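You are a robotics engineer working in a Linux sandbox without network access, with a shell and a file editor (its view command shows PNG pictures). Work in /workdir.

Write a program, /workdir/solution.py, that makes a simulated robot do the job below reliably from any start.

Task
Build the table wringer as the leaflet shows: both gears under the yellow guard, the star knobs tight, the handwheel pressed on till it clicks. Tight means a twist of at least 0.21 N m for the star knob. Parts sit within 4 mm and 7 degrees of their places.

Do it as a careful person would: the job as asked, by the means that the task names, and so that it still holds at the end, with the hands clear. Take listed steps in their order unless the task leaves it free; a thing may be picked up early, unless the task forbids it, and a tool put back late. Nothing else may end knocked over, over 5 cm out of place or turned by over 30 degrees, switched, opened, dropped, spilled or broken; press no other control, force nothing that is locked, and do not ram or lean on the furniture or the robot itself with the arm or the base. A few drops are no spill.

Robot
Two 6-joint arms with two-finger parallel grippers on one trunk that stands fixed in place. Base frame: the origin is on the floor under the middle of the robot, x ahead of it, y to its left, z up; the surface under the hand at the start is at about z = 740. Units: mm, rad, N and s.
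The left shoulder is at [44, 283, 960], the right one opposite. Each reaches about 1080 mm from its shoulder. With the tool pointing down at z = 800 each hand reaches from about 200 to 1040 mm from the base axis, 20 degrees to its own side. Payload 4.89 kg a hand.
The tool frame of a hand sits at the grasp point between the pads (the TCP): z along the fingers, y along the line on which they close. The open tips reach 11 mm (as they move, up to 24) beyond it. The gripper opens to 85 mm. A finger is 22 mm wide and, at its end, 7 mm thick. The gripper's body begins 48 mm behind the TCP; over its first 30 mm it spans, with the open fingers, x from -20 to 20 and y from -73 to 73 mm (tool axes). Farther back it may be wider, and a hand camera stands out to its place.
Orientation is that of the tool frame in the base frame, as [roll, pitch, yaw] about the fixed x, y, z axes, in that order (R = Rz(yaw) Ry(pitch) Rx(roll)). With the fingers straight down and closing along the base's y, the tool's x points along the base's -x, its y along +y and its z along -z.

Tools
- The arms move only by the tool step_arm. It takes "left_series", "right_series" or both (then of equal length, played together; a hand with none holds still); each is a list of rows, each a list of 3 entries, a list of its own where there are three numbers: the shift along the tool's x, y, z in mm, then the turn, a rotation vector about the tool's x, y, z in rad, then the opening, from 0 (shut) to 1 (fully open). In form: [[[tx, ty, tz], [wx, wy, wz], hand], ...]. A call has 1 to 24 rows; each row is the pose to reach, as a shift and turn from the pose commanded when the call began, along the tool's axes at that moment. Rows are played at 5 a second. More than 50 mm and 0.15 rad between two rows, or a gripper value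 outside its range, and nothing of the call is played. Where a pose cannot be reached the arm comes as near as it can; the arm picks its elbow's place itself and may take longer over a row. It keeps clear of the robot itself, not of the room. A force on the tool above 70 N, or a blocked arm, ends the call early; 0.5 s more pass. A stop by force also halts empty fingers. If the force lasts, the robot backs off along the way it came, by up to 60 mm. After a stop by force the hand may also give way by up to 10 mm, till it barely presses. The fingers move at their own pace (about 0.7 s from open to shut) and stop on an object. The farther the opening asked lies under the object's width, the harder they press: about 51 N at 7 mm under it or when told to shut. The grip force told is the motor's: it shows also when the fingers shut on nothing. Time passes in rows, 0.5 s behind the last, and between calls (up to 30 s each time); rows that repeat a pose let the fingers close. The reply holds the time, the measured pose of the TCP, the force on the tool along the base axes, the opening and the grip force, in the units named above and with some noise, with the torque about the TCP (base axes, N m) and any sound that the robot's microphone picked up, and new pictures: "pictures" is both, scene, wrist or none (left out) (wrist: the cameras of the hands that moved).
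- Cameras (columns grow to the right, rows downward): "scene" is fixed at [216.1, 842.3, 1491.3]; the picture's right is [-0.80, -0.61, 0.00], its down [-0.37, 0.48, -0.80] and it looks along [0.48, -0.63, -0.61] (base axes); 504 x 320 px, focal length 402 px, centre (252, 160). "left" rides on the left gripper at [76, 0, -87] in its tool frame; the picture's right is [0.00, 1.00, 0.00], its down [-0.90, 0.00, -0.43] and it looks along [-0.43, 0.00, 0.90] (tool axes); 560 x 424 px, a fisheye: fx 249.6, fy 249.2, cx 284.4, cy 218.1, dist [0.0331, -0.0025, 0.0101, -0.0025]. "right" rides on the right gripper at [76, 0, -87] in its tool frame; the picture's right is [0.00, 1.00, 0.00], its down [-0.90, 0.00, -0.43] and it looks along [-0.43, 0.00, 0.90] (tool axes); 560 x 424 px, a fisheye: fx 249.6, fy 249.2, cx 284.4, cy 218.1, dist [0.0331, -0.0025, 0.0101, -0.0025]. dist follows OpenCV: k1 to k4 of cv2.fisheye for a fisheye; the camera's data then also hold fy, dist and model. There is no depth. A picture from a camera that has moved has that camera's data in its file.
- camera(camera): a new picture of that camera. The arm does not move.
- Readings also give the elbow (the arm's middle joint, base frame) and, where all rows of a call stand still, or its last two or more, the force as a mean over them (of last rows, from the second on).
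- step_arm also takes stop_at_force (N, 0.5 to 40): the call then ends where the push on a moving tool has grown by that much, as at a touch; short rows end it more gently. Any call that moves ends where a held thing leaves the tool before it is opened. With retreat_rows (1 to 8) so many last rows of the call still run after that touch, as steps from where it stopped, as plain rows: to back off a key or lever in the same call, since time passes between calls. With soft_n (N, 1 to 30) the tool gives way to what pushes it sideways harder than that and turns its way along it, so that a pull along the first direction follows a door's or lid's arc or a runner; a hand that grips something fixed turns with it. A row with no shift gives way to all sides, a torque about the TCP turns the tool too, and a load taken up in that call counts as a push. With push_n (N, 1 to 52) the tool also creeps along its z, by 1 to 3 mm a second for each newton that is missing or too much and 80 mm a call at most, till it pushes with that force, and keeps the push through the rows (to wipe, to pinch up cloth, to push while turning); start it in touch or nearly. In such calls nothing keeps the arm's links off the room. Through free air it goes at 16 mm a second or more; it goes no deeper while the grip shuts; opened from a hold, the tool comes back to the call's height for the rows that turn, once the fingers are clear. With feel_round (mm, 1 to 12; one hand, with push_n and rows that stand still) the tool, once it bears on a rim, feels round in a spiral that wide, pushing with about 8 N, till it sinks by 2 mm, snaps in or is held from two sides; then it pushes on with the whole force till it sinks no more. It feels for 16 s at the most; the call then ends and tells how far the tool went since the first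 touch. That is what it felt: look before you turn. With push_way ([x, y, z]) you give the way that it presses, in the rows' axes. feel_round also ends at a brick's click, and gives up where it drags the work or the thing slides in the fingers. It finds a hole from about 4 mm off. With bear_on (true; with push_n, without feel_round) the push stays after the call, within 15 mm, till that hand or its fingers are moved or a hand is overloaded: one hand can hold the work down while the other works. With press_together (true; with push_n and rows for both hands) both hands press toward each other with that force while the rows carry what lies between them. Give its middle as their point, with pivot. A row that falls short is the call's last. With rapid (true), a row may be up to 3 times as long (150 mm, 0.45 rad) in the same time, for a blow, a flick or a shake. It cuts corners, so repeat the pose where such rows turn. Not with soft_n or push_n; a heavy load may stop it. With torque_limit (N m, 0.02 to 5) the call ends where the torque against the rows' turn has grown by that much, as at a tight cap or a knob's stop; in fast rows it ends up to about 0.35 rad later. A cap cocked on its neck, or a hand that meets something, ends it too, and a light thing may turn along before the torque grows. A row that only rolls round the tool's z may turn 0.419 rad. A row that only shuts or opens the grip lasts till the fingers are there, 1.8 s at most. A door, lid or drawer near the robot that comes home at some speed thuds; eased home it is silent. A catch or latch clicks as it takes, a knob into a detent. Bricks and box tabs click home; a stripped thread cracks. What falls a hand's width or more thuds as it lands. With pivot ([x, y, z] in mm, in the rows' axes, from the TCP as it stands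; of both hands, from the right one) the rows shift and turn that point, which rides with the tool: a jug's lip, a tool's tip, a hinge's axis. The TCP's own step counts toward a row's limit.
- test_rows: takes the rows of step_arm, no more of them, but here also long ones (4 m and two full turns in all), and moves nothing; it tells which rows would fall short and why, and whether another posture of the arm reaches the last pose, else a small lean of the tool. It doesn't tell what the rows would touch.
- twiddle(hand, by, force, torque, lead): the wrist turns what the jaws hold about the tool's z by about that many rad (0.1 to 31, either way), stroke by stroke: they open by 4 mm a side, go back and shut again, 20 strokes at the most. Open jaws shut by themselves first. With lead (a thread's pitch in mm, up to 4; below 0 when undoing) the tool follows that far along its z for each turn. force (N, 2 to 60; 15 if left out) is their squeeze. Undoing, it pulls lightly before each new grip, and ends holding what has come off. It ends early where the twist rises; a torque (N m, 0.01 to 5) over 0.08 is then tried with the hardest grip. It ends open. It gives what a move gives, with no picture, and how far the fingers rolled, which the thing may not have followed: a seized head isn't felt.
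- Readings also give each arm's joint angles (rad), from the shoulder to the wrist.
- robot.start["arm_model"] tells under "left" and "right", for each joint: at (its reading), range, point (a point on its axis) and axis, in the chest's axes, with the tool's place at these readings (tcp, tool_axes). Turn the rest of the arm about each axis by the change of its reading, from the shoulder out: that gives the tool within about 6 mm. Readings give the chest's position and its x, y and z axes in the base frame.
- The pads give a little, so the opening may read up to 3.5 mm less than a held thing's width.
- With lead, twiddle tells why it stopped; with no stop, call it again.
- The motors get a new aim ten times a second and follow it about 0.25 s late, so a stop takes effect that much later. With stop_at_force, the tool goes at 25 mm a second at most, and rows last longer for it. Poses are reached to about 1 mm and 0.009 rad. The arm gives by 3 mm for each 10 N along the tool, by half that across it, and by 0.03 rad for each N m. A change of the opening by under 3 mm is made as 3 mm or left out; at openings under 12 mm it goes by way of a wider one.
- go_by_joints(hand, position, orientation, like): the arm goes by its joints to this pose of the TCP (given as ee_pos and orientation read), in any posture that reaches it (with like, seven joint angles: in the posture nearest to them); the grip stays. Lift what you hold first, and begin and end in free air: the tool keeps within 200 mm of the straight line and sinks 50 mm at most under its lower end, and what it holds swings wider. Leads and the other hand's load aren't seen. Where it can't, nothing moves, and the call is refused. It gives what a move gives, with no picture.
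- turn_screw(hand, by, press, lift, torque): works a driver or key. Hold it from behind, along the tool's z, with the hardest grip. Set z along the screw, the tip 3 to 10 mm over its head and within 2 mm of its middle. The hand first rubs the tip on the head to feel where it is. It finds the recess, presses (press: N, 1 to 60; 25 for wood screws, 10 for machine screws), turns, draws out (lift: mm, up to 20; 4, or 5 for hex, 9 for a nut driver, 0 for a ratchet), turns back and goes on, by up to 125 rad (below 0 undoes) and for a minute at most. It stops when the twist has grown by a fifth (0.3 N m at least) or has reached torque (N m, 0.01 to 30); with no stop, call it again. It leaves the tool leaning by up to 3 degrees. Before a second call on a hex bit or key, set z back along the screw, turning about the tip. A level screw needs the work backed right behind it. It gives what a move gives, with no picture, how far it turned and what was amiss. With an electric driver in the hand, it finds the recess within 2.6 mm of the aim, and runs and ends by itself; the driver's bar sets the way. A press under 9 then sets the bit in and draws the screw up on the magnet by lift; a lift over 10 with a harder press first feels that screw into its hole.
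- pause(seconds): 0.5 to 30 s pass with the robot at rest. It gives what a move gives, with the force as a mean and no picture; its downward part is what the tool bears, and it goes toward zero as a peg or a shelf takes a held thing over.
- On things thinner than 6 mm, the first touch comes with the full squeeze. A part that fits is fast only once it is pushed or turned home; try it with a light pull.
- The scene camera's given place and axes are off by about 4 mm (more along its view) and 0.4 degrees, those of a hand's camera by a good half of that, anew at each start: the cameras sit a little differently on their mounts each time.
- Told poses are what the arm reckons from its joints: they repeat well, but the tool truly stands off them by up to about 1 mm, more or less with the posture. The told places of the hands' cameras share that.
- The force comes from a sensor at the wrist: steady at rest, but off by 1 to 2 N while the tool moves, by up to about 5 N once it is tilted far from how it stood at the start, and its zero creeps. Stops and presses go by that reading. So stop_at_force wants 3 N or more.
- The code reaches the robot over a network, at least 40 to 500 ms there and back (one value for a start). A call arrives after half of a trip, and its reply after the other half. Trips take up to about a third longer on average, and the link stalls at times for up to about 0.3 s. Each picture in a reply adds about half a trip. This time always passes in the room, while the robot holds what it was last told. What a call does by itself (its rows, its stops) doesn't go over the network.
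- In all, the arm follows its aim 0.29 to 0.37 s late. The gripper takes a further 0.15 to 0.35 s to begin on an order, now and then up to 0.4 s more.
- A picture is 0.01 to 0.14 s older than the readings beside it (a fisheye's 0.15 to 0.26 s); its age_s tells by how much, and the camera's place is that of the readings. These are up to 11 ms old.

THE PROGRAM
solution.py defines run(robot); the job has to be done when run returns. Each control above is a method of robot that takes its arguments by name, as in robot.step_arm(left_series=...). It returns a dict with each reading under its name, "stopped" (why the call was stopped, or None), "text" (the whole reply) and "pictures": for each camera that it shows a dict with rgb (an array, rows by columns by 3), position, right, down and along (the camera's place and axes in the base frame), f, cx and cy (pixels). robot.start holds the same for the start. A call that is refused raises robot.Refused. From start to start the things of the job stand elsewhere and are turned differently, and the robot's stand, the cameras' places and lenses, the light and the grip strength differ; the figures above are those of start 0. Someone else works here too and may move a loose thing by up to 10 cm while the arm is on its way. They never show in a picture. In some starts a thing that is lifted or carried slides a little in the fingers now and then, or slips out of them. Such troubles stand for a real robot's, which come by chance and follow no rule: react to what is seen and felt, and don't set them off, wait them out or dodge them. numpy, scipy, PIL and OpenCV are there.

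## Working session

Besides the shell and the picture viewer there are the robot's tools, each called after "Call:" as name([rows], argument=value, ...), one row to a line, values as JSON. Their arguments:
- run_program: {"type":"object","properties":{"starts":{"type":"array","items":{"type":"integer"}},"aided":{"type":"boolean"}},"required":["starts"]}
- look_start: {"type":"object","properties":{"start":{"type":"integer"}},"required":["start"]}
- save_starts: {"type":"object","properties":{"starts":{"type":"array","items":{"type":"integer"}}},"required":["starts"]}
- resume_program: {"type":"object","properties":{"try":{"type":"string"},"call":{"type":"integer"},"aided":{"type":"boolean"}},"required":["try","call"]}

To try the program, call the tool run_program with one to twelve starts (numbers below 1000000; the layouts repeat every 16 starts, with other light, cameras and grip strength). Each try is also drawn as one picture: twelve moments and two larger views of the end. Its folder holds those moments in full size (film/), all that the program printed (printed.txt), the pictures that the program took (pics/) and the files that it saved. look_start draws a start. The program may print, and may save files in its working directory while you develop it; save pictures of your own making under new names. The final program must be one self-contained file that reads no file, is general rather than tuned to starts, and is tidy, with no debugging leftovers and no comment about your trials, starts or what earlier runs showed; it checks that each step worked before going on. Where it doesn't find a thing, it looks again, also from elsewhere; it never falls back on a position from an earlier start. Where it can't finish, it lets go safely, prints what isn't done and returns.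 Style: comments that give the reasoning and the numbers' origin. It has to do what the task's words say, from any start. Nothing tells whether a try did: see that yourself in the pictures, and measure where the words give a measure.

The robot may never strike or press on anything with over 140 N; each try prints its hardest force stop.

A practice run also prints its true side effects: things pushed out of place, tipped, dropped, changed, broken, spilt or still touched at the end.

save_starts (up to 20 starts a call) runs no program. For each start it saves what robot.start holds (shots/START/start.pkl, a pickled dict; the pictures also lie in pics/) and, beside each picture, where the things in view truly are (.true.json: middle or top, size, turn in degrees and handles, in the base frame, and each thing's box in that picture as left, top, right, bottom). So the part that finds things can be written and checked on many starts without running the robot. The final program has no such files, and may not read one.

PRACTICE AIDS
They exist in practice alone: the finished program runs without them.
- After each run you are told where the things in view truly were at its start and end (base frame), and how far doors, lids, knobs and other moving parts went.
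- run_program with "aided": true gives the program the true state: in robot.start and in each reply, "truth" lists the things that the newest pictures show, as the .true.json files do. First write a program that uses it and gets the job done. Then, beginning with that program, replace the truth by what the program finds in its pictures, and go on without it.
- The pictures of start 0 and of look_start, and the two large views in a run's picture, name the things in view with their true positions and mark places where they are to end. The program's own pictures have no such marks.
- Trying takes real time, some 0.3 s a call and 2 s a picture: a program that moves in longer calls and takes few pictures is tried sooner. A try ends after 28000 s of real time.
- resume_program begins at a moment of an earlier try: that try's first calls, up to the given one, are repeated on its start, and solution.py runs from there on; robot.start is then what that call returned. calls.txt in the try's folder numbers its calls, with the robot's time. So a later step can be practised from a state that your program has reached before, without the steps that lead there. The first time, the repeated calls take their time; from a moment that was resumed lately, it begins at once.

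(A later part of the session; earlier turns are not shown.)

```bash
cd /workdir/dev/src; cat 40_view.py 50_arm.py
```

```text
# ---------------------------------------------------------------- pictures

class View:
    """One picture of a hand's fisheye camera, with what is needed to measure in it."""

    def __init__(self, picture, arm):
        self.arm, self.rgb = arm, np.asarray(picture["rgb"])
        self.told = np.eye(4)
        u, _, v = np.linalg.svd(np.array([picture[k] for k in ("right", "down", "along")]).T)
        self.told[:3, :3], self.told[:3, 3] = u @ v, picture["position"]
        self.tool, self.opening = arm.pose, arm.opening
        self.focal = np.array([picture["f"], picture["fy"]])
        self.centre = np.array([picture["cx"], picture["cy"]])
        self.bend = np.r_[np.array(picture["dist"])[::-1], 1]
        self.smooth = cv2.GaussianBlur(self.rgb.astype(np.float32), (0, 0), 0.7)

    @property
    def pose(self):
        return self.told @ self.arm.mount

    @property
    def eye(self):
        return self.pose[:3, 3]

    def pixels(self, points):
        seen = carry(inv(self.pose), points)
        off = norm(seen[..., :2]) + 1e-9
        angle = np.minimum(np.arctan2(off, seen[..., 2]), 1.5)  # the lens ends well before
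        bent = angle * np.polyval(self.bend, angle ** 2)
        return self.centre + self.focal * seen[..., :2] * (bent / off)[..., None]

    def clear(self):
        """Mask of the pixels that show the room: inside the lens circle and off the fingers."""
        mask = np.zeros(self.rgb.shape[:2], np.uint8)
        cv2.circle(mask, tuple(self.centre.astype(int).tolist()), int(self.focal[0] * 1.1), 1, -1)
        mask[:4] = mask[-4:] = mask[:, :4] = mask[:, -4:] = 0
        palm = ((0, -60), (0, -90), 14, 20)
        for (a, b, radius, width), s in itertools.product(
                finger_links(self.opening) + [palm, ((15, -62), (30, -90), 13, 20)], BOTH):
            ends = np.linspace(a, b, 4)
            for pair in zip(ends, ends[1:]):
                corners = np.array([(i * width, s * (y + j * radius), z + k * radius)
                                    for y, z in pair for i in BOTH for j in BOTH for k in BOTH])
                hull = cv2.convexHull(self.pixels(carry(self.tool, corners)).astype(np.int32))
                cv2.fillConvexPoly(mask, hull, 0)
        return cv2.erode(mask, np.ones((5, 5), np.uint8)).astype(np.float32)

    def shows(self, points):
        return sample(self.clear, self.pixels(points)) > 0.99

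    def edges_near(self, pixels, normals, reach):
        """Offset along each normal of the likeliest edge within reach, and its contrast."""
        steps = np.arange(-reach - 1, reach + 1.01, 0.5)
        lines = pixels[:, None] + steps[None, :, None] * normals[:, None]
        aside = (normals[:, ::-1] * [1, -1])[:, None]
        colours = sum(sample(self.smooth, lines + k * aside, cv2.INTER_CUBIC) for k in (-1, 0, 1))
        change = (colours[:, 2:] - colours[:, :-2]) / 3
        grey = change.mean(2, keepdims=True)
        # A change of hue counts more than one of brightness, which shadows make too.
        contrast = np.sqrt(grey[..., 0] ** 2 + 3 * np.sum((change - grey) ** 2, 2))
        before, at, after = contrast[:, :-2], contrast[:, 1:-1], contrast[:, 2:]
        steps = steps[2:-2]
        merit = (np.sqrt(np.minimum(at, 40)) * np.exp(-0.85 * (steps / reach) ** 2)
                 * ((at >= after) & (at > before)))
        best = np.arange(len(pixels)), merit.argmax(1)
        before, at, after = before[best], at[best], after[best]
        fine = np.clip((before - after) / np.minimum(before - 2 * at + after, -1e-6), -1, 1)
        return steps[best[1]] + fine / 4, at * (merit[best] > 0)


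def sample(image, pixels, how=cv2.INTER_LINEAR):
    """The image's values at an array of pixel places; zero outside it."""
    if not pixels.size:
        return np.zeros(pixels.shape[:-1] + image.shape[2:], np.float32)
    places = pixels.reshape(len(pixels), -1, 2).astype(np.float32)
    return cv2.remap(image, places, None, how).reshape(pixels.shape[:-1] + image.shape[2:])


def visible_edges(shape, pose, view, screens):
    """Indices of a shape's edge points that a view shows; screens are things that may hide them."""
    seen = shape.outline(carry(inv(pose), view.eye))
    points = carry(pose, shape.points[seen])
    keep = view.shows(points) & (points[:, 2] > TABLE + 0.5)  # shadows blur a foot's edge
    for thing in screens:
        back = inv(thing.pose)
        keep[keep] = ~thing.shape.hides(carry(back, points[keep]), carry(back, view.eye))
    return seen[keep]


def edge_offsets(shape, pose, view, seen, reach):
    """For edge points: place, pixels to the picture's edge, weight, and pixels per mm of shift."""
    points = carry(pose, shape.points[seen])
    pixels = view.pixels(points)
    slopes = (view.pixels(points[:, None] + 0.1 * np.eye(3)) - pixels[:, None]) / 0.1
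    along = np.einsum("ni,nij->nj", shape.along[seen] @ pose[:3, :3].T, slopes)
    length = norm(along) + 1e-9
    normals = along[:, ::-1] * [1, -1] / length[:, None]
    offsets, contrast = view.edges_near(pixels, normals, reach)
    # Faint edges count less, and so do points that crowd into the same pixel.
    share = np.minimum(1, length)
    return (points, offsets, share, np.clip((contrast - 2) / 15, 0, 1),
            np.einsum("nij,nj->ni", slopes, normals))


def fit(shape, pose, views, doubt, reaches=(6, 4, 2.5, 1.5), screens=(), axes=None, mount=False):
    """Moves a shape till its edges lie on those of the pictures.

    `doubt` is how far off the pose may be: three shifts and three turns, along and about
    `axes` (else the base's axes through the shape).  With `mount`, the place of the
    camera on the hand is fitted too.  Gives the pose and the share of edges found.
    """
    if axes is None:
        axes = shift(carry(pose, shape.middle))
    mount_doubt = [2.5] * 3 + [0.005] * 3  # from the robot's description
    scale = np.r_[doubt, mount_doubt] if mount else np.array(doubt, float)
    moved, found = np.zeros(len(scale)), 0.0
    if mount:
        moved[6:] = twist(views[0].arm.mount) / scale[6:]
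    start = inv(axes) @ pose
    for number, reach in enumerate(reaches):
        if number % 2 == 0:
            seen = [visible_edges(shape, pose, view, screens) for view in views]
        rows = []
        for view, indices in zip(views, seen):
            if len(indices) < 5:
                continue
            points, offsets, share, weight, pull = edge_offsets(shape, pose, view, indices, reach)
            columns = []
            for frame, sign in [(axes, 1), (view.pose, -1)][:1 + mount]:
                local = sign * pull @ frame[:3, :3]
                columns += [local, np.cross(carry(inv(frame), points), local)]
            rows.append(np.column_stack([offsets, share, weight] + columns))
        if not rows:
            return pose, 0.0
        rows = np.vstack(rows)
        offsets, share, weight, slopes = rows[:, 0], rows[:, 1], rows[:, 2], rows[:, 3:] * scale
        step = np.zeros(len(scale))
        for _ in range(8):  # least squares, with less and less say for edges that do not fit
            miss = offsets - slopes @ step
            weighted = slopes.T * (0.5 * share * weight / (1 + (4 * miss / reach) ** 2))
            step = np.linalg.solve(weighted @ slopes + np.eye(len(scale)),
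                                   weighted @ offsets - moved)
        moved += step
        pose = axes @ untwist(moved[:6] * scale[:6]) @ start
        if mount:
            views[0].arm.mount = untwist(moved[6:] * scale[6:])
        found = np.average(np.sqrt(weight) * (np.abs(miss) < 1), weights=share + 1e-9)
    return pose, found


# ---------------------------------------------------------------- one arm

class Arm:
    """Readings, kinematics and plain moves of one arm."""

    flipped = False  # the wrist's other posture, in which it stands above a level hand

    def __init__(self, robot, side):
        self.robot, self.side = robot, side
        self.mount = np.eye(4)  # correction to the camera's told place
        self.load, self.in_hand = None, None  # the part held, and its pose in the tool frame
        self.read(robot.start)
        self.aim, self.asked = self.pose, FULL_OPENING  # what the arm was last told
        model = robot.start["arm_model"][side]
        points, axes = np.array(model["point"]), np.array(model["axis"])
        self.ranges = np.delete(model["range"], 2, 0)  # the third joint is a fixed one
        self.foot = robot.start["chest position"] + points[0] @ robot.start["chest axes"]
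        self.sense = np.sign(axes[0, 2])  # the two arms mirror each other
        flat = points - np.outer(points @ axes[1], axes[1])
        self.upper, self.fore = norm(flat[3] - flat[1]), norm(flat[4] - flat[3])
        self.wrist = (points[6] - points[5]) @ axes[5] * -self.sense
        self.hand = (model["tcp"] - points[5]) @ np.array(model["tool_axes"][2])
        self.aside = (points[6] - points[0]) @ axes[1]

    def read(self, reply):
        self.pose = shift(reply[self.side + "_ee_pos"])
        self.pose[:3, :3] = Rotation.from_euler("xyz", reply[self.side + "_orientation"]).as_matrix()
        self.force = np.array(reply[self.side + "_contact_force"])
        self.opening = float(np.clip(reply[self.side + "_opening"], 0, FULL_OPENING))
        self.squeeze = reply[self.side + "_gripper_force"]
        if self.load:
            self.load.pose = self.pose @ self.in_hand

    # The shoulder turns an upright plane in which upper arm, forearm and the first wrist
    # link move; the hand stands off that plane by `aside`.  So the joints have a closed form.

    def joints(self, poses):
        """Joint angles for tool poses, elbow up; NaN where the arm cannot take a pose."""
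        across, along = poses[..., :3, 0], poses[..., :3, 2]
        centre = poses[..., :3, 3] - self.hand * along - self.foot
        with np.errstate(invalid="ignore"):
            heading = (np.arctan2(centre[..., 1], centre[..., 0])
                       - np.arcsin(self.aside / norm(centre[..., :2])))
            ahead, left = plane_axes(heading)
            pitch = np.arctan2(-np.sum(along * ahead, -1), -along[..., 2])
            pitch = pitch + np.pi * self.flipped
            link = ahead * np.cos(pitch)[..., None] - Z * np.sin(pitch)[..., None]
            end = centre - self.wrist * link
            out, up = np.sum(end * ahead, -1), end[..., 2]
            elbow = np.arccos((out ** 2 + up ** 2 - self.upper ** 2 - self.fore ** 2)
                              / (2 * self.upper * self.fore))
            lift = np.arctan2(out, up) - np.arctan2(self.fore * np.sin(elbow),
                                                    self.upper + self.fore * np.cos(elbow))
            lean = np.arcsin(np.sum(along * left, -1))
            roll = np.arctan2(np.sum(across * np.cross(link, along), -1), -np.sum(across * link, -1))
            joints = np.stack([self.sense * heading, lift, elbow, lift + elbow - pitch,
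                               (np.pi / 2 - self.sense * lean) * (-1) ** self.flipped,
                               self.sense * roll], -1)
            # A lean of 90 degrees lines up two wrist joints, where the arm cannot steer.
            good = (np.all((joints > self.ranges[:, 0] + 0.05) & (joints < self.ranges[:, 1] - 0.05), -1)
                    & (np.abs(lean) < 76 * DEG))
        return np.where(good[..., None], joints, np.nan)

    def skeleton(self, joints):
        """Tool poses for rows of joint angles, and balls that cover the forearm and wrist."""
        q = joints.T[..., None]
        ahead, left = plane_axes(self.sense * joints[:, 0])
        pitch, lean, roll = q[1] + q[2] - q[3], self.sense * (np.pi / 2 - q[4]), self.sense * q[5]
        elbow = self.foot + self.upper * (np.sin(q[1]) * ahead + np.cos(q[1]) * Z)
        end = elbow + self.fore * (np.sin(q[1] + q[2]) * ahead + np.cos(q[1] + q[2]) * Z)
        link = ahead * np.cos(pitch) - Z * np.sin(pitch)
        along = (-Z * np.cos(pitch) - ahead * np.sin(pitch)) * np.cos(lean) + left * np.sin(lean)
        across = -link * np.cos(roll) + np.cross(link, along) * np.sin(roll)
        corner = end + self.aside * left
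        centre = corner + self.wrist * link
        poses = np.tile(np.eye(4), (len(joints), 1, 1))
        poses[:, :3] = np.stack([across, np.cross(along, across), along,
                                 centre + self.hand * along], -1)
        outward = -np.sign(self.aside) * left
        middles = np.concatenate([np.linspace(elbow, end, 10), np.linspace(end + 22 * outward, corner, 5),
                                  np.linspace(corner - 22 * link, centre, 4)]).transpose(1, 0, 2)
        return poses, np.dstack([middles, np.full(middles.shape[:2], 46.0)])  # the links' radius

    def balls(self, joints, opening, loaded=False):
        """Balls over arm and hand, and over what it holds if `loaded`, for rows of joint angles."""
        poses, links = self.skeleton(joints)
        riders = hand_balls(round(opening))
        if loaded and self.load:
            load = self.load.shape.balls
            riders = np.vstack([riders, np.c_[carry(self.in_hand, load[:, :3]), load[:, 3]]])
        middles = riders[:, :3] @ poses[:, :3, :3].transpose(0, 2, 1) + poses[:, None, :3, 3]
        radii = np.broadcast_to(riders[:, 3], middles.shape[:2])
        return np.concatenate([np.dstack([middles, radii]), links], 1)

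    def strain(self, poses):
        """How awkward poses are for the arm: 0 is easy, 1 poor, infinity out of reach."""
        joints = self.joints(poses)
        elbow, lean, roll = joints[..., 2], np.abs(joints[..., 4]) - np.pi / 2, joints[..., 5]
        strain = (np.maximum(0, (0.7 - elbow) / 0.4) ** 2  # a straight elbow leaves no room to adjust
                  + np.maximum(0, np.abs(lean) / 0.5 - 1) ** 2 / 2 + (roll / np.pi) ** 4)
        return np.where((elbow > 0.25) & (np.abs(roll) < 2.85), strain, np.inf)

    def behind(self, tool):
        """From where the empty hand comes to a grip: 65 mm back along its fingers, if in reach."""
        for distance in (65, 50, 35):
            pose = tool @ shift(-Z * distance)
            if self.joints(pose)[2] > 0.3:
                break
        return pose

    def rows(self, poses):
        """Rows for step_arm, which counts from the pose last commanded."""
        back = inv(self.aim)
        return [[six[:3].tolist(), six[3:].tolist(), self.asked / FULL_OPENING]
                for six in (twist(back @ pose) for pose in poses)]

    def after(self, reply, poses):
        """Takes in the reply to a move through poses; says whether it ran to its end."""
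        self.read(reply)
        stopped = reply["stopped"] or ""
        done = not stopped and not any("out of reach" in key for key in reply)
        if done:
            self.aim = poses[-1]
        elif "on the row's line" in stopped:  # a touch leaves the aim where the tool got to
            corners = [self.aim, *poses]
            line = np.vstack([between(a, b, 0.2) for a, b in zip(corners, corners[1:])])
            self.aim = line[norm(line[:, :3, 3] - self.pose[:3, 3]).argmin()]
        else:
            self.aim = self.pose
        return done

    def play(self, poses, **options):
        """Runs through poses, a row each; says whether the last was reached."""
        for first in range(0, len(poses), 20):  # 20 rows stay under a half turn
            batch = poses[first:first + 20]
            self.reply = self.robot.step_arm(**{self.side + "_series": self.rows(batch)}, **options)
            if not self.after(self.reply, batch):
                return False
        return True

    def line(self, pose, step=20.0, **options):
        return self.play(between(self.aim, pose, step), **options)

    def grip(self, opening):
        self.asked = float(np.clip(opening, 0, FULL_OPENING))
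        self.play([self.aim])

    def look(self):
        return View(self.robot.camera(camera=self.side)["pictures"][self.side], self)


def plane_axes(heading):
    """The level directions along and to the left of a heading."""
    cos, sin, zero = np.cos(heading), np.sin(heading), np.zeros_like(heading)
    return np.stack([cos, sin, zero], -1), np.stack([-sin, cos, zero], -1)
```

```bash
cd /workdir/dev/src; cat 60_parts.py 70_room.py
```

```text
# ---------------------------------------------------------------- the parts

PLAY = 11.0  # by so much the fingers open beyond a part's width


class Grip:
    """A way to hold a part: the tool's pose in the part's frame, and what speaks against it."""

    def __init__(self, pose, width, cost, fits, skew):
        self.pose, self.width, self.cost = pose, width, cost
        self.fits = fits  # whether the part can go into the frame like this
        self.skew = skew  # the closing pads turn the part on the table by this much
        self.opening = width + PLAY + 30 * abs(np.sin(skew))


def grips(closing, middle, width, floor, leans=range(-60, 61, 10), cost=0.0, fits=True, skew=0.0):
    """Grips from above on two parallel faces, leaning about the line on which the pads close.

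    Such a lean leaves the pads flat on the faces, and adds up to 170 mm of reach.
    The tips go up to 11 mm past `middle`, but no corner of theirs below `floor`.
    """
    found = []
    for lean, side in itertools.product(np.array(leans) * DEG, BOTH):
        along = carry(turn(lean * closing), -Z)
        past = min(11, (middle[2] - floor - 11 * abs(np.sin(lean))) / np.cos(lean))
        pose = shift(middle + along * (past - tip_reach(width)))
        pose[:3, :3] = np.c_[np.cross(side * closing, along), side * closing, along]
        found.append(Grip(pose, width, cost + (lean / (45 * DEG)) ** 2, fits, skew))
    return found


def block_grips(height, floor):
    """A block goes in held by its flanges; the other grips only fetch it from awkward places."""
    middle, steep = (0, 0, height), [s * lean for s in BOTH for lean in (35, 42, 48, 54)]
    found = grips(X, middle, 24, floor) + grips(Y, middle, 35.4, 2.5, cost=0.5, fits=False)
    for skew in (-25, -13, 13, 25):
        for closing, width in (X, 24), (Y, 35.4):
            found += grips(closing, middle, width, 2.5, steep, 1 + abs(skew) / 25, False, skew * DEG)
    return found


class Kind:
    """What all parts of one sort share."""

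    def __init__(self, name, shape, colour, count, axis=Z, order=1, holds=(), rest=0.0):
        self.name, self.shape, self.colour, self.count = name, shape, colour, count
        self.holds = list(holds)
        self.rest = rest  # height of its origin over the table as it is laid out
        self.copies = np.array([turn(axis * 2 * np.pi * i / order) for i in range(order)])


ROUND = 24  # a round part is tried in steps of 15 degrees
FRAME = Kind("frame", frame_shape(), "green", 1)
BRONZE = Kind("bronze block", bronze_shape(), "bronze", 2, order=2, holds=block_grips(7, 2.5))
PAN = Kind("drip pan", pan_shape(), "steel", 1, order=2,
           holds=[grip for x in (0, -20, 20) for grip in grips(Y, (x, 0, 10), 56, 3, cost=abs(x) / 50)])
CREAM, BLUE = (Kind(colour + " roller", roller_shape(colour == "cream"), colour, 1, X, ROUND,
                    grips(Y, (0, 0, 0), 36, -9, [0]), rest=25.5) for colour in ("cream", "blue"))
BLACK = Kind("black block", black_shape(), "black", 2, order=2, holds=block_grips(14, 8.5))
SPRING = Kind("spring", spring_shape(), "red", 2, order=ROUND, holds=grips(Y, (0, 0, 12), 17, 4))
GUARD = Kind("guard", guard_shape(), "yellow", 1,
             holds=grips(Y, (-2, 0, 77), 52, 55)
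             + [grip for y in (-17, 17) for grip in grips(X, (0, y, 75), 24, 55, cost=1, fits=False)])
BAR = Kind("top bar", plate_shape(250.5, 57.5, 12, [(s * POST_X, t * STUD_Y) for s in BOTH for t in BOTH]),
           "green", 1, order=2,
           holds=[grip for x in (0, -20, 20) for grip in grips(Y, (x, 0, 7), 57.5, 2.5, cost=abs(x) / 25)])
KNOB = Kind("star knob", knob_shape(), "black", 2, order=6,  # 29.4 over two pairs of lobes
            holds=grips(Y, (0, 0, 11), 29.4, 4, [0]) + grips(Y, (0, 0, 11), 29.4, 4, fits=False))
BOARD = Kind("feed board", plate_shape(200, 58, 8, [(s * LEG_X, 0) for s in BOTH]), "wood", 2, order=2,
             holds=grips(Y, (0, 0, 4), 58, -0.5), rest=12.0)
WHEEL = Kind("handwheel", wheel_shape(), "red", 1, X, ROUND, grips(X, (0, 0, 36), 13.4, 25, [0]), rest=53.0)


class Thing:
    """Something that stands in the room."""

    def __init__(self, shape, pose):
        self.shape, self.pose = shape, pose

    @property
    def middle(self):
        return carry(self.pose, self.shape.middle)

    def gaps(self, balls):
        """Distance from each ball to the boxes round this thing's solids."""
        middles = carry(inv(self.pose), balls[..., :3])
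        gaps = box_distance(middles, self.shape.low, self.shape.high) - balls[..., 3]
        near = gaps < ROOMY
        boxes = self.shape.boxes
        gaps[near] = box_distance(middles[near][:, None], boxes[:, 0], boxes[:, 1]).min(1) - balls[near][:, 3]
        return gaps


class Part(Thing):
    def __init__(self, kind, pose):
        super().__init__(kind.shape, pose)
        self.kind = kind
        self.seat = None  # its pose in the frame, once it is built in


def box_distance(points, low, high):
    return norm(np.maximum(0, np.maximum(low - points, points - high)))


# ---------------------------------------------------------------- paths and grips

ROOMY = 25.0  # gap kept on the way from place to place
TIGHT = 5.0  # least gap at a grip: the models and the arm are each good to 1 or 2 mm
LIFT = 40.0  # takes a part out of its stand and over its low neighbours

# Taking a part somewhere; `start` is its pose, turned by its symmetry to suit the grip.
Move = collections.namedtuple("Move", "cost arm grip start goal")


class Room:
    """The two arms and what stands on the table; plans moves that touch nothing."""

    def __init__(self, robot):
        self.robot = robot
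        self.arms = self.left, self.right = Arm(robot, "left"), Arm(robot, "right")
        self.things = []
        self.table_edge = 540.0

    def other(self, arm):
        return self.right if arm is self.left else self.left

    def gaps(self, arm, joints, opening, ignore=(), loaded=False, alone=False):
        """For rows of joint angles, the least gap between the arm and the rest."""
        balls = arm.balls(joints, opening, loaded)
        over = np.maximum(0, self.table_edge - balls[..., 0]), np.maximum(0, balls[..., 2] - TABLE)
        gaps = np.hypot(*over) - balls[..., 3] + 2
        for thing in self.things:
            if thing is not arm.load and thing not in ignore:
                gaps = np.minimum(gaps, thing.gaps(balls))
        gaps += 3 * (balls[..., 3] < 6.5)  # the pads' place is known best, and they have to come near
        if not alone:
            other = self.other(arm)
            theirs = other.balls(other.joints(other.pose)[None], other.opening)[0]
            for ball in theirs[theirs[:, 3] > 7]:
                gaps = np.minimum(gaps, norm(balls[..., :3] - ball[:3]) - balls[..., 3] - ball[3] - 15)
        return gaps.min(1)

    def route(self, arm, goal):
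        """Tool poses along a free way to the goal, or None.

        The joints move evenly, so the wrist never winds up.  Where something is in the way,
        the arm first lifts from the shoulder, which raises the hand without turning it.
        """
        ends = arm.joints(np.array([arm.aim, goal]))
        if np.isnan(ends).any():
            return None
        opening = max(arm.opening, arm.asked)
        end_gaps = self.gaps(arm, ends, opening, loaded=True)
        lever = np.array([900, 900, 650, 350, 300, 120])  # mm of travel for a radian of each joint
        lifts = sorted(itertools.product([0, 0.05, 0.1, 0.17, 0.26, 0.38], repeat=2), key=sum)
        for pair in lifts:
            high = ends - np.outer(pair, [0, 1, 0, 1, 0, 0])
            corners = [ends[0], high[0], high[1], ends[1]]
            joints = np.vstack([np.linspace(a, b, int(norm((b - a) * lever) / 15) + 2)
                                for a, b in zip(corners, corners[1:])])
            poses = arm.skeleton(joints)[0]
            # Near its ends the way may be as narrow as they are.
            away = norm(poses[:, None, :3, 3] - poses[[0, -1], :3, 3])
            need = np.minimum(ROOMY, (end_gaps - 2 + 0.25 * np.maximum(0, away - 70)).min(1))
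            if np.all(self.gaps(arm, joints, opening, loaded=True) >= need):
                return thinned(np.vstack([poses[:-1], [goal]]), 35 if arm.load else 45)
        return None

    def travel(self, arm, goal):
        way = self.route(arm, goal)
        if way is None:
            raise Trouble(f"no free way for the {arm.side} arm")
        if not arm.play(way):
            raise Trouble(f"the {arm.side} arm was stopped on its way: {arm.reply['stopped']}")

    def crowding(self, arm, tool, grip, rise, ignore):
        """Cost of gripping or letting go at a pose: loaded straight above it, empty behind it."""
        loaded = arm.joints(np.array([shift(Z * h) @ tool for h in np.linspace(0, rise, 2 + int(rise / 20))]))
        empty = arm.joints(np.linspace(tool, arm.behind(tool), 5))
        if not np.all(np.vstack([loaded, empty])[:, 2] > 0.2):  # a nearly straight elbow, or NaN
            return np.inf
        gap = min(self.gaps(arm, loaded, grip.width, ignore, alone=True).min(),
                  self.gaps(arm, empty, grip.opening, ignore, alone=True).min())
        return np.inf if gap < TIGHT else 4 * max(0, 1 - gap / 15) ** 2

    def access(self, arm, part, grip, poses, prices, rise, limit=np.inf):
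        """Of several poses of a part, the one that suits a grip best: its cost and the pose."""
        tools = poses @ grip.pose
        costs = arm.strain(tools) + 0.5 * (1 + tools[:, 2, 2]) + prices  # upright is easiest
        best = np.inf, None
        for i in np.argsort(costs)[:30]:  # gaps take long to work out, so the likeliest first
            if costs[i] >= min(best[0], limit):
                break
            cost = costs[i] + self.crowding(arm, tools[i], grip, rise, [part])
            if cost < best[0]:
                best = cost, poses[i]
        return best

    def choose(self, part, goals, prices, rise, arms=None, fitting=True):
        """The best Move that takes a part to one of the goals in one grip, or None."""
        best = None
        for grip in sorted(part.kind.holds, key=lambda grip: grip.cost):
            for arm in arms or self.arms:
                limit = (best.cost if best else np.inf) - grip.cost
                if fitting and not grip.fits:
                    continue
                starts = part.pose @ turn(grip.skew * Z) @ part.kind.copies
                taking, start = self.access(arm, part, grip, starts, 0, LIFT, limit)
                if taking < limit:
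                    leaving, goal = self.access(arm, part, grip, goals, prices, rise, limit - taking)
                    if taking + leaving < limit:
                        best = Move(grip.cost + taking + leaving, arm, grip, start, goal)
        return best

    def free_spots(self, part, keep_out=()):
        """Poses on the table where a part has room round it, and a price for how little."""
        spots = np.array([on_table(x, y, yaw) for x in np.arange(self.table_edge + 60, 940, 35)
                          for y in np.arange(-520, 521, 40) for yaw in np.arange(12) * 30 * DEG])
        own = part.shape.balls[part.shape.balls[:, 2] < 20]
        middles = own[:, :3] @ spots[:, :3, :3].transpose(0, 2, 1) + spots[:, None, :3, 3]
        balls = np.dstack([middles, np.broadcast_to(own[:, 3] + 15, middles.shape[:2])])
        gaps = (balls[..., 0] - balls[..., 3] - self.table_edge).min(1)
        for thing in [*self.things, *keep_out]:
            if thing is not part:
                gaps = np.minimum(gaps, thing.gaps(balls).min(1))
        prices = np.maximum(0, 1 - gaps / ROOMY) + norm(spots[:, :3, 3] - part.pose[:3, 3]) / 500
        return spots[gaps > 0], prices[gaps > 0]

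    def stopover(self, part, goals, prices, rise, arms=None):
        """A Move to a place on the table from where some arm can take the part to a goal."""
        spots, spot_prices = self.free_spots(part)
        onward = np.full(len(spots), np.inf)
        for arm, grip in itertools.product(arms or self.arms, part.kind.holds):
            if grip.fits and grip.cost < onward.min(initial=np.inf) + 2:
                leaving, _ = self.access(arm, part, grip, goals, prices, rise)
                onward = np.minimum(onward, grip.cost + leaving + arm.strain(spots @ grip.pose))
        return self.choose(part, spots, onward + spot_prices, LIFT, fitting=False)


def thinned(poses, step):
    """As few of the poses as keep the rows within step_arm's limits (50 mm, 0.15 rad)."""
    kept, last = [], poses[0]
    for pose, following in zip(poses, poses[1:]):
        way = twist(inv(last) @ following)
        if norm(way[:3]) > step or norm(way[3:]) > 0.135:
            kept += list(between(last, pose, step, 0.135))
            last = pose
    return np.array(kept + list(between(last, poses[-1], step, 0.135)))
```

```bash
cd /workdir/dev; cat dbg.py e2.py e10.py vw.py mock.py
```

```text
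# ======================= development hooks (not part of the final program)
import pickle
NAMES={'black pressure block':BLACK,'drip pan':PAN,'star knob':KNOB,'red spring':SPRING,'yellow gear guard':GUARD,'blue roller':BLUE,'bronze bearing block':BRONZE,'top bar':BAR,'feed board':BOARD,'cream roller':CREAM,'wringer frame':FRAME}
np.set_printoptions(precision=2,suppress=True,linewidth=200)
def from_truth(t):
    k=NAMES[t['name']]; yaw=t['yaw']*DEG-(np.pi/2 if 'roller' in t['name'] else 0)
    P=on_table(*t['centre'][:2],yaw,k.rest); return Part(k,P@shift(-k.shape.middle*[1,1,0]))
def six(T): s=twist(T); return np.r_[s[:3],s[3:]/DEG].round(1).tolist()
class Logged:
    def __init__(s,r): s.r=r; s.start=r.start; s.n=0; s.t=0; s.Refused=r.Refused; s.truth=r.start.get('truth'); s.log=open('trace.txt','w')
    def __getattr__(s,k):
        f=getattr(s.r,k)
        def g(**a):
            s.n+=1; o=f(**a); s.t=o.get('t',s.t); s.truth=o.get('truth',s.truth)
            sides=[x for x in('left','right') if x+'_series' in a or a.get('hand')==x]
            opt={x:(v if 'series' not in x else len(v)) for x,v in a.items()}
            s.log.write(f"{s.n} t={s.t} {k} {opt} "+' '.join(f"p={o[x+'_ee_pos']} f={o[x+'_contact_force']} m={o[x+'_moment']} o={o[x+'_opening']} g={o[x+'_gripper_force']}" for x in sides if x+'_ee_pos' in o)+f" stop={str(o.get('stopped'))[:130]} "+str({x:v for x,v in o.items() if not x.startswith(('left_','right_','left joints','right joints','chest','pictures','truth','text','stopped','taken')) and x!='t'})+'\n'); s.log.flush()
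            return o
        return g
VIEWLOG=[]
_look=Arm.look
def look(arm):
    v=_look(arm); v.call=arm.robot.n
    VIEWLOG.append(dict(call=v.call,side=arm.side,tool=v.tool,opening=v.opening,mount=arm.mount,load=arm.load.kind.name if arm.load else None,in_hand=arm.in_hand,things=[(t.kind.name,t.pose) for t in ROOM[0].things if isinstance(t,Part)] if ROOM else []))
    pickle.dump(VIEWLOG,open('views.pkl','wb')); return v
Arm.look=look
ROOM=[]

KINDS={k.name:k for k in list(NAMES.values())+[WHEEL]}
class _P(pickle.Pickler):
    def persistent_id(s,o):
        if isinstance(o,type) and globals().get(o.__name__) is o: return 'c'+o.__name__
        if isinstance(o,Kind): return 'k'+o.name
        if isinstance(o,Logged): return 'robot'
        for k in KINDS.values():
            if o is k.shape: return 's'+k.name
def checkpoint(room):
    for a in room.arms: a.reply=None
    with open(f'state{room.robot.n}.pkl','wb') as f: _P(f).dump(room)
    print('[checkpoint',room.robot.n,'t',room.robot.t,']')
def restore(robot,run,n):
    robot=Logged(robot); robot.n=n
    class U(pickle.Unpickler):
        def persistent_load(s,i): return robot if i=='robot' else globals()[i[1:]] if i[0]=='c' else KINDS[i[1:]] if i[0]=='k' else KINDS[i[1:]].shape
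    room=U(open(f'/workdir/runs/{run}/state{n}.pkl','rb')).load(); ROOM.append(room); return room
FLAT=[8,8,.7,.002,.002,.1]
def park(room,arm):
    goal=shift(560,-arm.sense*380,1040)@DOWN
    if norm(arm.aim[:3,3]-goal[:3,3])>30: room.travel(arm,goal)
def calibrate(room,arm,F):
    s=-arm.sense; c=F.middle
    p=np.array([min(c[0]-50,810),c[1]+s*140,965]); views=[]
    for lean,side,roll in[(15,0,-150),(15,0,-70),(15,0,0),(15,0,80),(35,0,0),(10,30,60)]:
        T=shift(p)@turn(-lean*DEG*Y)@turn(-s*side*DEG*X)@DOWN@turn(roll*s*DEG*Z)
        if arm.strain(T)<np.inf and room.route(arm,T) is not None:
            room.travel(arm,T); views.append(arm.look())
    sc=[t for t in room.things if t is not F]
    F.pose,f=fit(F.shape,F.pose,views,FLAT,(8,6,4,3),sc)
    F.pose,f=fit(F.shape,F.pose,views,[3,3,1,.002,.002,.02],(4,3,2,2,1.5,1.5),sc,mount=True)
    print(arm.side,len(views),'frame',six(F.pose),f,'mount',twist(arm.mount)*[1,1,1,200,200,200])
def take(room,arm,part,grip,start):
    tool=start@grip.pose
    park(room,room.other(arm))
    arm.asked=min(85,grip.opening); room.travel(arm,arm.behind(tool))
    v=arm.look(); old=part.pose
    part.pose,f=fit(part.shape,old,[v],[3,3,.3,.001,.001,.05 if len(part.kind.copies)<24 or part.kind.rest else 0],(6,4,3,2,1.5),[t for t in room.things if t is not part])
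    print(' look',v.call,part.kind.name,'moved',six(inv(old)@part.pose),round(f,2))
    start=part.pose@inv(old)@start; tool=start@grip.pose
    arm.line(tool@shift(-Z*25)); ok=arm.line(tool,stop_at_force=10)
    off=twist(inv(tool)@arm.pose)
    arm.grip(grip.width-8)
    print(' grip',ok,'off',off[:3],off[3:]*1000,'open',arm.opening,arm.squeeze,'f',arm.force)
    off=twist(inv(tool)@arm.pose)*[1,0,1,0,1,0]
    arm.load,arm.in_hand=part,inv(grip.pose@untwist(off))
    arm.line(shift(Z*LIFT)@tool); print(' lifted f',arm.force,arm.opening,arm.reply['left_moment' if arm.side=='left' else 'right_moment'])
def sight(room,arm,F):
    v=arm.look(); old=F.pose; part=arm.load
    F.pose,f=fit(F.shape,old,[v],[2,2,.7,.001,.001,.01],(5,3,2,1.5),[t for t in room.things if t is not F])
    for t in room.things:
        if isinstance(t,Part) and t.seat is not None: t.pose=F.pose@t.seat
    p,g=fit(part.shape,part.pose,[v],[1,.3,1,.003,.02,.005],(5,3,2,1.5),axes=arm.pose@shift(Z*12))
    print(' sight',v.call,'frame',six(inv(old)@F.pose),round(f,2),'hand',six(inv(part.pose)@p),round(g,2))
    part.pose=p; arm.in_hand=inv(arm.pose)@p
def put(room,F,part,seat,rise,drops=(0,),force=10,arms=None,entry=None):
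    k=part.kind
    goals=np.array([F.pose@shift(Z*d)@seat@c for d in drops for c in k.copies]); pr=np.repeat(drops,len(k.copies))/40
    m=room.choose(part,goals,pr,rise,arms)
    if m is None:
        cost,arm,grip,start,goal=room.stopover(part,goals,pr,rise,arms); print('== relay',arm.side,cost,six(goal),six(grip.pose))
        take(room,arm,part,grip,start); T=goal@inv(arm.in_hand); room.travel(arm,shift(Z*LIFT)@T); arm.line(shift(Z*8)@T)
        arm.line(shift(-Z*2)@T,5,stop_at_force=5); print(' set',six(inv(goal)@part.pose),arm.force)
        arm.load=None; arm.grip(grip.width+PLAY); part.pose=goal; arm.line(arm.behind(arm.aim))
        m=room.choose(part,goals,pr,rise,arms)
    cost,arm,grip,start,goal=m
    rel=inv(F.pose)@goal; T=goal@grip.pose; drop=rel[2,3]-seat[2,3]
    print('==',k.name,arm.side,round(cost,1),'lean',round(np.degrees(np.arccos(-T[2,2]))),'drop',drop,'call',room.robot.n)
    take(room,arm,part,grip,start)
    at=lambda h: F.pose@shift(Z*h)@rel@inv(arm.in_hand)
    room.travel(arm,at(rise-drop))
    sight(room,arm,F); arm.line(at(rise-drop-8))
    print(' above',six(inv(rel)@inv(F.pose)@part.pose),'f',arm.force)
    E=lambda:(shift(-seat[:3,3])@inv(F.pose)@part.pose)[:3,3]
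    off=lambda x,y,h: shift(F.pose[:3,:3]@[x,y,0])@at(h-drop)
    good=[]
    if entry:
        for x,y in [(d,0) for d in np.arange(-2.4,2.5,.8)]+[(0,d) for d in np.arange(-2.4,2.5,.8)]:
            arm.line(off(x,y,entry+3)); e0=E(); f0=arm.force
            ok=arm.line(off(x,y,entry-5),2,stop_at_force=4); e=E()
            print(f'  probe {x:.1f} {y:.1f} from',e0[:2],'to',e-[0,0,entry],ok,'f',(arm.force-f0)@F.pose[:3,:3])
            if e[2]<entry-3.5: good.append(e[:2]+.15*(arm.force-f0)@F.pose[:3,:2])
            arm.line(off(x,y,entry+3))
        sight(room,arm,F); arm.line(off(0,0,entry+3))
    ok=arm.line(at(-1.5 if not drop else 0),10,stop_at_force=force); e=E()
    print(' down',ok,e,'f',arm.force)
    if e[2]>drop+4:
        arm.play([arm.aim]*2,push_n=8,feel_round=4,push_way=(arm.aim[:3,:3].T@-Z).tolist()); arm.aim=arm.pose
        print(' feel',E(),arm.force,arm.reply['text'][:600])
    arm.load=None; arm.grip(grip.width+PLAY); print(' released',arm.reply['text'][-200:] if 'thud' in arm.reply['text'] else '')
    part.seat=shift(-Z*drop)@rel; part.pose=F.pose@part.seat
    arm.line(arm.behind(arm.aim)); v=arm.look()
    p,g=fit(part.shape,part.pose,[v],[2,2,2,.01,.01,.01],(5,3,2,1.5),[t for t in room.things if t is not part])
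    print(' check',v.call,(inv(F.pose)@p)[:3,3],round(g,2))
    for t in room.robot.truth or []:
        if NAMES.get(t['name']) is k: print('   truth',carry(inv(F.pose),np.array(t['centre'])),t['tilt'],t['foot_top_z'])
    try: checkpoint(room)
    except Exception as e: print('no checkpoint',e)
def setup(robot):
    robot=Logged(robot); room=Room(robot); ROOM.append(room)
    T={(t['name'],tuple(t['centre'])):t for t in robot.truth}
    room.things=[from_truth(t) for t in T.values() if t['name'] in NAMES]
    get=lambda k:[p for p in room.things if getattr(p,'kind',0) is k and p.seat is None]
    W=Part(WHEEL,on_table(699,-267,-np.pi/2,53)); room.things.append(W)
    m=(get(CREAM)[0].pose+get(BLUE)[0].pose)/2
    room.things.append(Thing(Shape([box(span(8,s*58),span(58),(0,25)) for s in BOTH]),on_table(m[0,3],m[1,3],yaw_of(m))))
    return room,get
def run(robot):
    room=restore(robot,'010_start13',69); get=lambda k:[p for p in room.things if getattr(p,'kind',0) is k and p.seat is None]; F=get(FRAME)[0]
    put(room,F,get(PAN)[0],shift(0,0,13),175)
    put(room,F,get(CREAM)[0],shift(0,0,64),135,force=15,entry=150+6-64)
    put(room,F,get(BLUE)[0],shift(0,0,100.5),100,force=15)
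    for s in BOTH: put(room,F,get(BLACK)[0],shift(s*115,0,109),75,[0,3,5],entry=41 if s<0 else None)
    for s in BOTH: put(room,F,get(SPRING)[0],shift(s*115,0,128),55,entry=9.5 if s<0 else None)
    put(room,F,get(GUARD)[0],shift(-141,0,36),105)
    put(room,F,get(BAR)[0],shift(0,0,150),45,entry=25)
def run(robot):
    robot=Logged(robot); room=Room(robot); ROOM.append(room); T={}
    def note():
        for t in robot.truth: T[(t['name'],tuple(t['centre']))]=t
    note()
    for arm in room.arms:
        for x,y in((830,480),(790,170)):
            room.travel(arm,shift(x,-arm.sense*y,1030)@DOWN); arm.look(); note()
        park(room,arm)
    F=[from_truth(t) for t in T.values() if 'frame' in t['name']][0]; room.things=[F]
    for arm in room.arms: calibrate(room,arm,F); note(); park(room,arm)
    pickle.dump(list(T.values()),open('truth.pkl','wb'))
# offline access to logged views of a run:  V=views('012_start13'); draw(V[i],[(shape,pose)])
import sys,pickle,glob,json; sys.path.insert(0,'/workdir')
from solution import *
from PIL import Image
class FakeArm: pass
def views(run):
    L=pickle.load(open(f'/workdir/runs/{run}/views.pkl','rb'))
    fs=[f for f in sorted(glob.glob(f'/workdir/runs/{run}/pics/*.png'),key=lambda f:int(f.split('/')[-1].split('_')[0])) if 'scene' not in f][-len(L):]
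    out=[]
    for l,f in zip(L,fs):
        j=json.load(open(f[:-3]+'json')); j['rgb']=np.array(Image.open(f).convert('RGB'))
        a=FakeArm(); a.pose=l['tool']; a.opening=l['opening']; a.mount=l['mount']; a.side=l['side']
        v=View(j,a); v.log=l; v.call=l['call']; v.file=f; out.append(v)
    return out
def draw(v,items=(),z=2,rot=True,g=.8):
    a=cv2.resize((255*(v.rgb/255.)**g).astype(np.uint8),None,fx=z,fy=z,interpolation=cv2.INTER_CUBIC)
    for sh,P in items:
        s=sh.outline(carry(inv(P),v.eye)); px=(v.pixels(carry(P,sh.points[s]))+.5)*z-.5
        for p in px.round().astype(int):
            if 0<=p[0]<a.shape[1] and 0<=p[1]<a.shape[0]: a[p[1],p[0]]=(255,0,255)
    return a[::-1,::-1] if rot else a
def grid(ims,n):
    h=max(i.shape[0] for i in ims); w=max(i.shape[1] for i in ims)
    W=np.zeros((h*((len(ims)+n-1)//n),w*n,3),np.uint8)
    for k,i in enumerate(ims): W[h*(k//n):h*(k//n)+i.shape[0],w*(k%n):w*(k%n)+i.shape[1]]=i if i.ndim==3 else i[...,None]
    return W
def save(a,n='a'): Image.fromarray(np.ascontiguousarray(a)).save(f'/workdir/view/{n}.png')
if __name__=='__main__':
    V=views(sys.argv[1]); cs=[int(c) for c in sys.argv[2].split(',')] if len(sys.argv)>2 else [v.call for v in V]
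    print([v.call for v in V]); z=float(sys.argv[3]) if len(sys.argv)>3 else 1
    ims=[]
    for v in V:
        if v.call in cs:
            a=draw(v,[(KINDS[n].shape,P) for n,P in v.log['things']] if len(sys.argv)>4 else [],z).copy(); cv2.putText(a,str(v.call),(5,20),0,.7,(255,255,0),2); ims.append(a)
    save(grid(ims,int(3.4/z)))
# kinematic stand-in for the robot: no contacts, blank pictures
import sys,pickle; sys.path.insert(0,'/workdir')
import solution as S, numpy as np
from scipy.spatial.transform import Rotation
class Mock:
    Refused=RuntimeError
    def __init__(s,start): s.start=pickle.load(open(f'/workdir/shots/{start}/start.pkl','rb')); s.start['truth']=[]; s.t=0
    def reply(s):
        o=dict(t=round(s.t,1),stopped=None,text='')
        for a in S.ROOM[0].arms:
            P=getattr(a,'_p',a.aim); o.update({a.side+'_ee_pos':P[:3,3].round(1).tolist(),a.side+'_orientation':Rotation.from_matrix(P[:3,:3]).as_euler('xyz').tolist(),a.side+'_contact_force':[0,0,0],a.side+'_moment':[0,0,0],a.side+'_opening':a.asked,a.side+'_gripper_force':0})
        return o
    def step_arm(s,**k):
        for a in S.ROOM[0].arms:
            rows=k.get(a.side+'_series')
            if rows:
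                assert len(rows)<=24; last=a.aim
                for r in rows:
                    P=a.aim@S.untwist(np.r_[r[0],r[1]]); d=S.twist(S.inv(last)@P); last=P
                    m=3 if k.get("rapid") else 1; assert S.norm(d[:3])<=50*m and S.norm(d[3:])<=.15*m,d
                    if np.isnan(a.joints(P)).any(): print('UNREACHABLE',a.side,S.six(P))
                a._p=P; s.t+=.2*len(rows)+1
        return s.reply()
    def twiddle(s,**k): o=s.reply(); o['stopped']='the twist at the wrist rose'; return o
    def pause(s,**k): return s.reply()
    def camera(s,camera): p=dict(s.start['pictures'][camera]); p['rgb']=p['rgb']*0; return dict(pictures={camera:p})
if __name__=='__main__':
    import os; os.makedirs('/tmp/m',exist_ok=True); os.chdir('/tmp/m'); S.run(Mock(int(sys.argv[1])))
```

```bash
cd /workdir/dev; cat e3.py e4.py e5.py e6.py | head -330
```

```text
def rep(arm,tag):
    r=arm.reply; s=arm.side
    print(tag,'p',r[s+'_ee_pos'],'o',r[s+'_orientation'],'f',r[s+'_contact_force'],'m',r[s+'_moment'],'op',r[s+'_opening'],r[s+'_gripper_force'],'stop',r['stopped'],{x:v for x,v in r.items() if not x.startswith(('left_','right_','left joints','right joints','chest','pictures','truth','text','stopped','taken'))})
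def run(robot):
    room=restore(robot,'012_start13',374); robot=room.robot
    get=lambda k:[p for p in room.things if getattr(p,'kind',0) is k and p.seat is None]; F=get(FRAME)[0]
    for s in (-1,1):
        part=get(KNOB)[0]; seat=shift(s*115,-s*STUD_Y,162); k=KNOB
        goals=np.array([F.pose@seat@turn(Z*a*DEG) for a in range(0,360,15)]); pr=np.zeros(len(goals))
        m=room.choose(part,goals,pr,30)
        if m is None:
            cost,arm,grip,start,goal=room.stopover(part,goals,pr,30); print('== relay',arm.side,cost,six(goal),six(grip.pose))
            take(room,arm,part,grip,start); T=goal@inv(arm.in_hand); room.travel(arm,shift(Z*LIFT)@T); arm.line(shift(Z*8)@T)
            arm.line(shift(-Z*2)@T,5,stop_at_force=5); print(' set',six(inv(goal)@part.pose),arm.force)
            arm.load=None; arm.grip(grip.width+PLAY); part.pose=goal; arm.line(arm.behind(arm.aim))
            m=room.choose(part,goals,pr,30)
        cost,arm,grip,start,goal=m; rel=inv(F.pose)@goal
        print('== knob',arm.side,cost)
        take(room,arm,part,grip,start)
        at=lambda h: F.pose@shift(Z*h)@rel@inv(arm.in_hand)
        E=lambda:(shift(-seat[:3,3])@inv(F.pose)@part.pose)[:3,3]
        room.travel(arm,at(30)); sight(room,arm,F); arm.line(at(17)); print(E())
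        checkpoint(room)
        arm.line(at(3),3,stop_at_force=5); print(' touch',E()); rep(arm,'touch'); arm.look()
        if s<0:
            arm.play([arm.aim]*2,push_n=8,feel_round=3); arm.aim=arm.pose; print(' feel',E()); rep(arm,'feel')
            for i in range(2):
                arm.play([arm.aim@turn(Z*.25*(j+1)) for j in range(4)],push_n=5,torque_limit=.3); arm.aim=arm.pose; print(' turn',E()); rep(arm,'turn')
        for i in range(5):
            arm.reply=robot.twiddle(hand=arm.side,by=6.28 if i==0 else 31,lead=1.5,torque=.3); arm.read(arm.reply); arm.aim=arm.pose; print(' twiddle',E()); rep(arm,'tw')
            arm.look()
            for t in robot.truth:
                if 'knob' in t['name']: print('   truth',carry(inv(F.pose),np.array(t['centre'])),t['tilt'],t['yaw'],t['foot_top_z'])
            if 'twist' in str(arm.reply['stopped'])+arm.reply['text']: print(arm.reply['text'][-600:]); break
        arm.load=None; arm.asked=45; part.seat=rel; part.pose=F.pose@rel; arm.line(arm.behind(arm.aim)); arm.look(); checkpoint(room)
def tr(robot,F,*names):
    for t in robot.truth:
        if any(n in t['name'] for n in names): print('   truth',t['name'],t['centre'],carry(inv(F.pose),np.array(t['centre'])),t['tilt'],t['yaw'],t['foot_top_z'])
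def setframe(room,F,P):
    F.pose=P
    for t in room.things:
        if isinstance(t,Part) and t.seat is not None: t.pose=F.pose@t.seat
def refit(room,arm,F,d=3):
    v=arm.look(); old=F.pose
    P,f=fit(F.shape,old,[v],[d,d,.7,.001,.001,.005*d],(8,5,3,2,1.5),[t for t in room.things if t is not F]); setframe(room,F,P)
    print(' refit',v.call,arm.side,six(inv(old)@P),round(f,2),six(P))
def run(robot):
    room=restore(robot,'014_start13',396); robot=room.robot; room.table_edge=587
    get=lambda k:[p for p in room.things if getattr(p,'kind',0) is k and p.seat is None]; F=get(FRAME)[0]
    bar=[p for p in room.things if getattr(p,'kind',0) is BAR][0]; arm=room.left
    g=[g for g in grips(Y,(0,0,157),57.5,152.5,[-20]) if (F.pose@g.pose)[1,0]<0][0]
    tool=F.pose@g.pose; print(six(tool),arm.joints(tool))
    arm.asked=70; room.travel(arm,arm.behind(tool)); arm.line(tool@shift(-Z*20)); arm.line(tool,stop_at_force=10); arm.grip(45); rep(arm,'grip')
    P=F.pose; y0=yaw_of(P)
    way=[on_table(P[0,3],P[1,3]+d,y0) for d in (5,10,20,40,80,160,250,330)]+[on_table(800,300,-110*DEG),on_table(780,300,-135*DEG),on_table(770,300,-160*DEG),on_table(760,300,-180*DEG),on_table(747,300,-180*DEG)]
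    for W in way:
        ok=arm.play(between(arm.aim,W@g.pose,10,.05)); print(ok,'lag',six(inv(W@g.pose)@arm.pose),'f',arm.force,'m',arm.reply['left_moment'],arm.opening)
        if not ok: rep(arm,'stop'); break
    setframe(room,F,W); arm.grip(70); rep(arm,'open'); arm.line(arm.behind(arm.aim)); refit(room,arm,F); tr(robot,F,'frame','bar','guard')
    room.travel(arm,shift(760,330,1000)@DOWN@turn(Z*1.2)); refit(room,arm,F); tr(robot,F,'frame','bar','guard','roller')
    checkpoint(room)
def knob(room,F,part,s):
    robot=room.robot; seat=shift(s*115,-s*STUD_Y,162)
    goals=np.array([F.pose@seat@turn(Z*a*DEG) for a in range(0,360,15)]); pr=np.zeros(len(goals))
    cost,arm,grip,start,goal=room.choose(part,goals,pr,30); rel=inv(F.pose)@goal
    take(room,arm,part,grip,start)
    at=lambda h: F.pose@shift(Z*h)@rel@inv(arm.in_hand)
    E=lambda:(shift(-seat[:3,3])@inv(F.pose)@part.pose)[:3,3]
    room.travel(arm,at(30)); sight(room,arm,F); arm.line(at(17)); print(E())
    arm.line(at(3),3,stop_at_force=5); print(' touch',E()); rep(arm,'touch')
    if E()[2]>9: arm.play([arm.aim]*2,push_n=8,feel_round=3); arm.aim=arm.pose; print(' feel',E()); rep(arm,'feel')
    for i in range(6):
        arm.reply=robot.twiddle(hand=arm.side,by=31,lead=1.0,torque=.35); arm.read(arm.reply); arm.aim=arm.pose; print(' twiddle',E()); rep(arm,'tw')
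        if arm.reply['stopped']: break
    arm.load=None; arm.asked=45; part.seat=rel; part.pose=F.pose@rel; arm.line(arm.behind(arm.aim)); arm.look(); tr(robot,F,'knob'); checkpoint(room)
def run(robot):
    room=restore(robot,'015_start13',417); robot=room.robot
    get=lambda k:[p for p in room.things if getattr(p,'kind',0) is k and p.seat is None]; F=get(FRAME)[0]; arm=room.left
    setframe(room,F,on_table(795.8,287.7,-106*DEG)); refit(room,arm,F)
    knob(room,F,get(KNOB)[0],1)
    g=[g for g in grips(Y,(-8,0,153),57.5,140,[0]) if (F.pose@g.pose)[1,0]<0][0]
    tool=F.pose@g.pose; print(six(tool),arm.joints(tool))
    arm.asked=70; room.travel(arm,arm.behind(tool)); arm.line(tool@shift(-Z*20)); arm.line(tool,stop_at_force=10); arm.grip(0); rep(arm,'grip'); checkpoint(room)
    for h in (4,8,11,14,17,20,23):
        ok=arm.line(shift(Z*h)@tool,2); print(h,ok,'lag',six(inv(tool)@arm.pose),'f',arm.force,'m',arm.reply['left_moment'],arm.opening,arm.squeeze)
        if not ok: break
        if (arm.pose-tool)[2,3]>4: break
    arm.look(); tr(robot,F,'frame','bar')
    way=[on_table(780,300,-135*DEG),on_table(770,300,-160*DEG),on_table(760,300,-180*DEG),on_table(747,300,-180*DEG)]
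    for W in way:
        T=shift(Z*h)@W@g.pose
        ok=arm.play(between(arm.aim,T,10,.05)); print(ok,'lag',six(inv(T)@arm.pose),'f',arm.force,'m',arm.reply['left_moment'],arm.opening)
        if not ok: rep(arm,'stop'); break
    arm.line(W@g.pose,3); rep(arm,'down')
    setframe(room,F,W); arm.grip(70); rep(arm,'open'); arm.line(arm.behind(arm.aim)); refit(room,arm,F); tr(robot,F,'frame','bar','guard')
    room.travel(arm,shift(760,330,1000)@DOWN@turn(Z*1.2)); refit(room,arm,F); tr(robot,F,'frame','bar','guard','roller')
    checkpoint(room)
def run(robot):
    room=restore(robot,'014_start13',396); robot=room.robot; room.table_edge=587
    get=lambda k:[p for p in room.things if getattr(p,'kind',0) is k and p.seat is None]; F=get(FRAME)[0]
    arm=room.right; W=get(WHEEL)[0]; park(room,room.left); V=[]
    for p,r in[((720,-200,920),0),((720,-330,920),0),((760,-267,900),0)]:
        arm.asked=85; room.travel(arm,shift(p)@DOWN@turn(Z*r)); V.append(arm.look())
    W.pose,f=fit(W.shape,W.pose,V,[5,5,3,.02,.02,.05],(8,6,4,3,2,1.5)); print('wheel',six(W.pose),f)
    for t in robot.truth:
        if t['name'] not in NAMES: print(t)
    W.pose=on_table(*W.pose[:2,3],yaw_of(W.pose),W.pose[2,3]-TABLE)
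    grip=[g for g in WHEEL.holds if (W.pose@g.pose)[0,0]<0][0]
    take(room,arm,W,grip,W.pose)
    seat=shift(148.2,0,65)@turn(X*50*DEG); print(six(F.pose@seat@grip.pose))
    at=lambda d:F.pose@shift(X*d)@seat@inv(arm.in_hand)
    E=lambda:(shift(-seat[:3,3])@inv(F.pose)@W.pose)[:3,3]
    room.travel(arm,at(45)); sight(room,arm,F); arm.line(at(24)); sight(room,arm,F); arm.line(at(22)); print(E()); checkpoint(room)
    arm.line(at(-2),4,stop_at_force=7); print('touch',E()); rep(arm,'touch'); arm.look(); tr(robot,F,'wheel')
    way=lambda:(arm.aim[:3,:3].T@-F.pose[:3,0]).tolist()
    arm.play([arm.aim]*2,push_n=10,feel_round=3,push_way=way()); arm.aim=arm.pose; print('feel',E()); rep(arm,'feel'); arm.look(); tr(robot,F,'wheel')
    checkpoint(room)
    A=arm.aim
    for d in range(1,12):
        arm.line(shift(-F.pose[:3,0]*d)@A); print('push',d,E(),arm.force,arm.reply['right_moment'],arm.opening,{x:v for x,v in arm.reply.items() if not x.startswith(('left_','right_','left joints','right joints','chest','pictures','truth','text','taken'))})
        if norm(arm.force)>36: break
    arm.look(); tr(robot,F,'wheel','frame'); print(arm.reply['text'][-300:])
    arm.aim=arm.aim; arm.line(arm.pose); arm.load=None; arm.grip(26); arm.line(arm.behind(arm.aim)); arm.look(); tr(robot,F,'wheel','frame'); checkpoint(room)
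```

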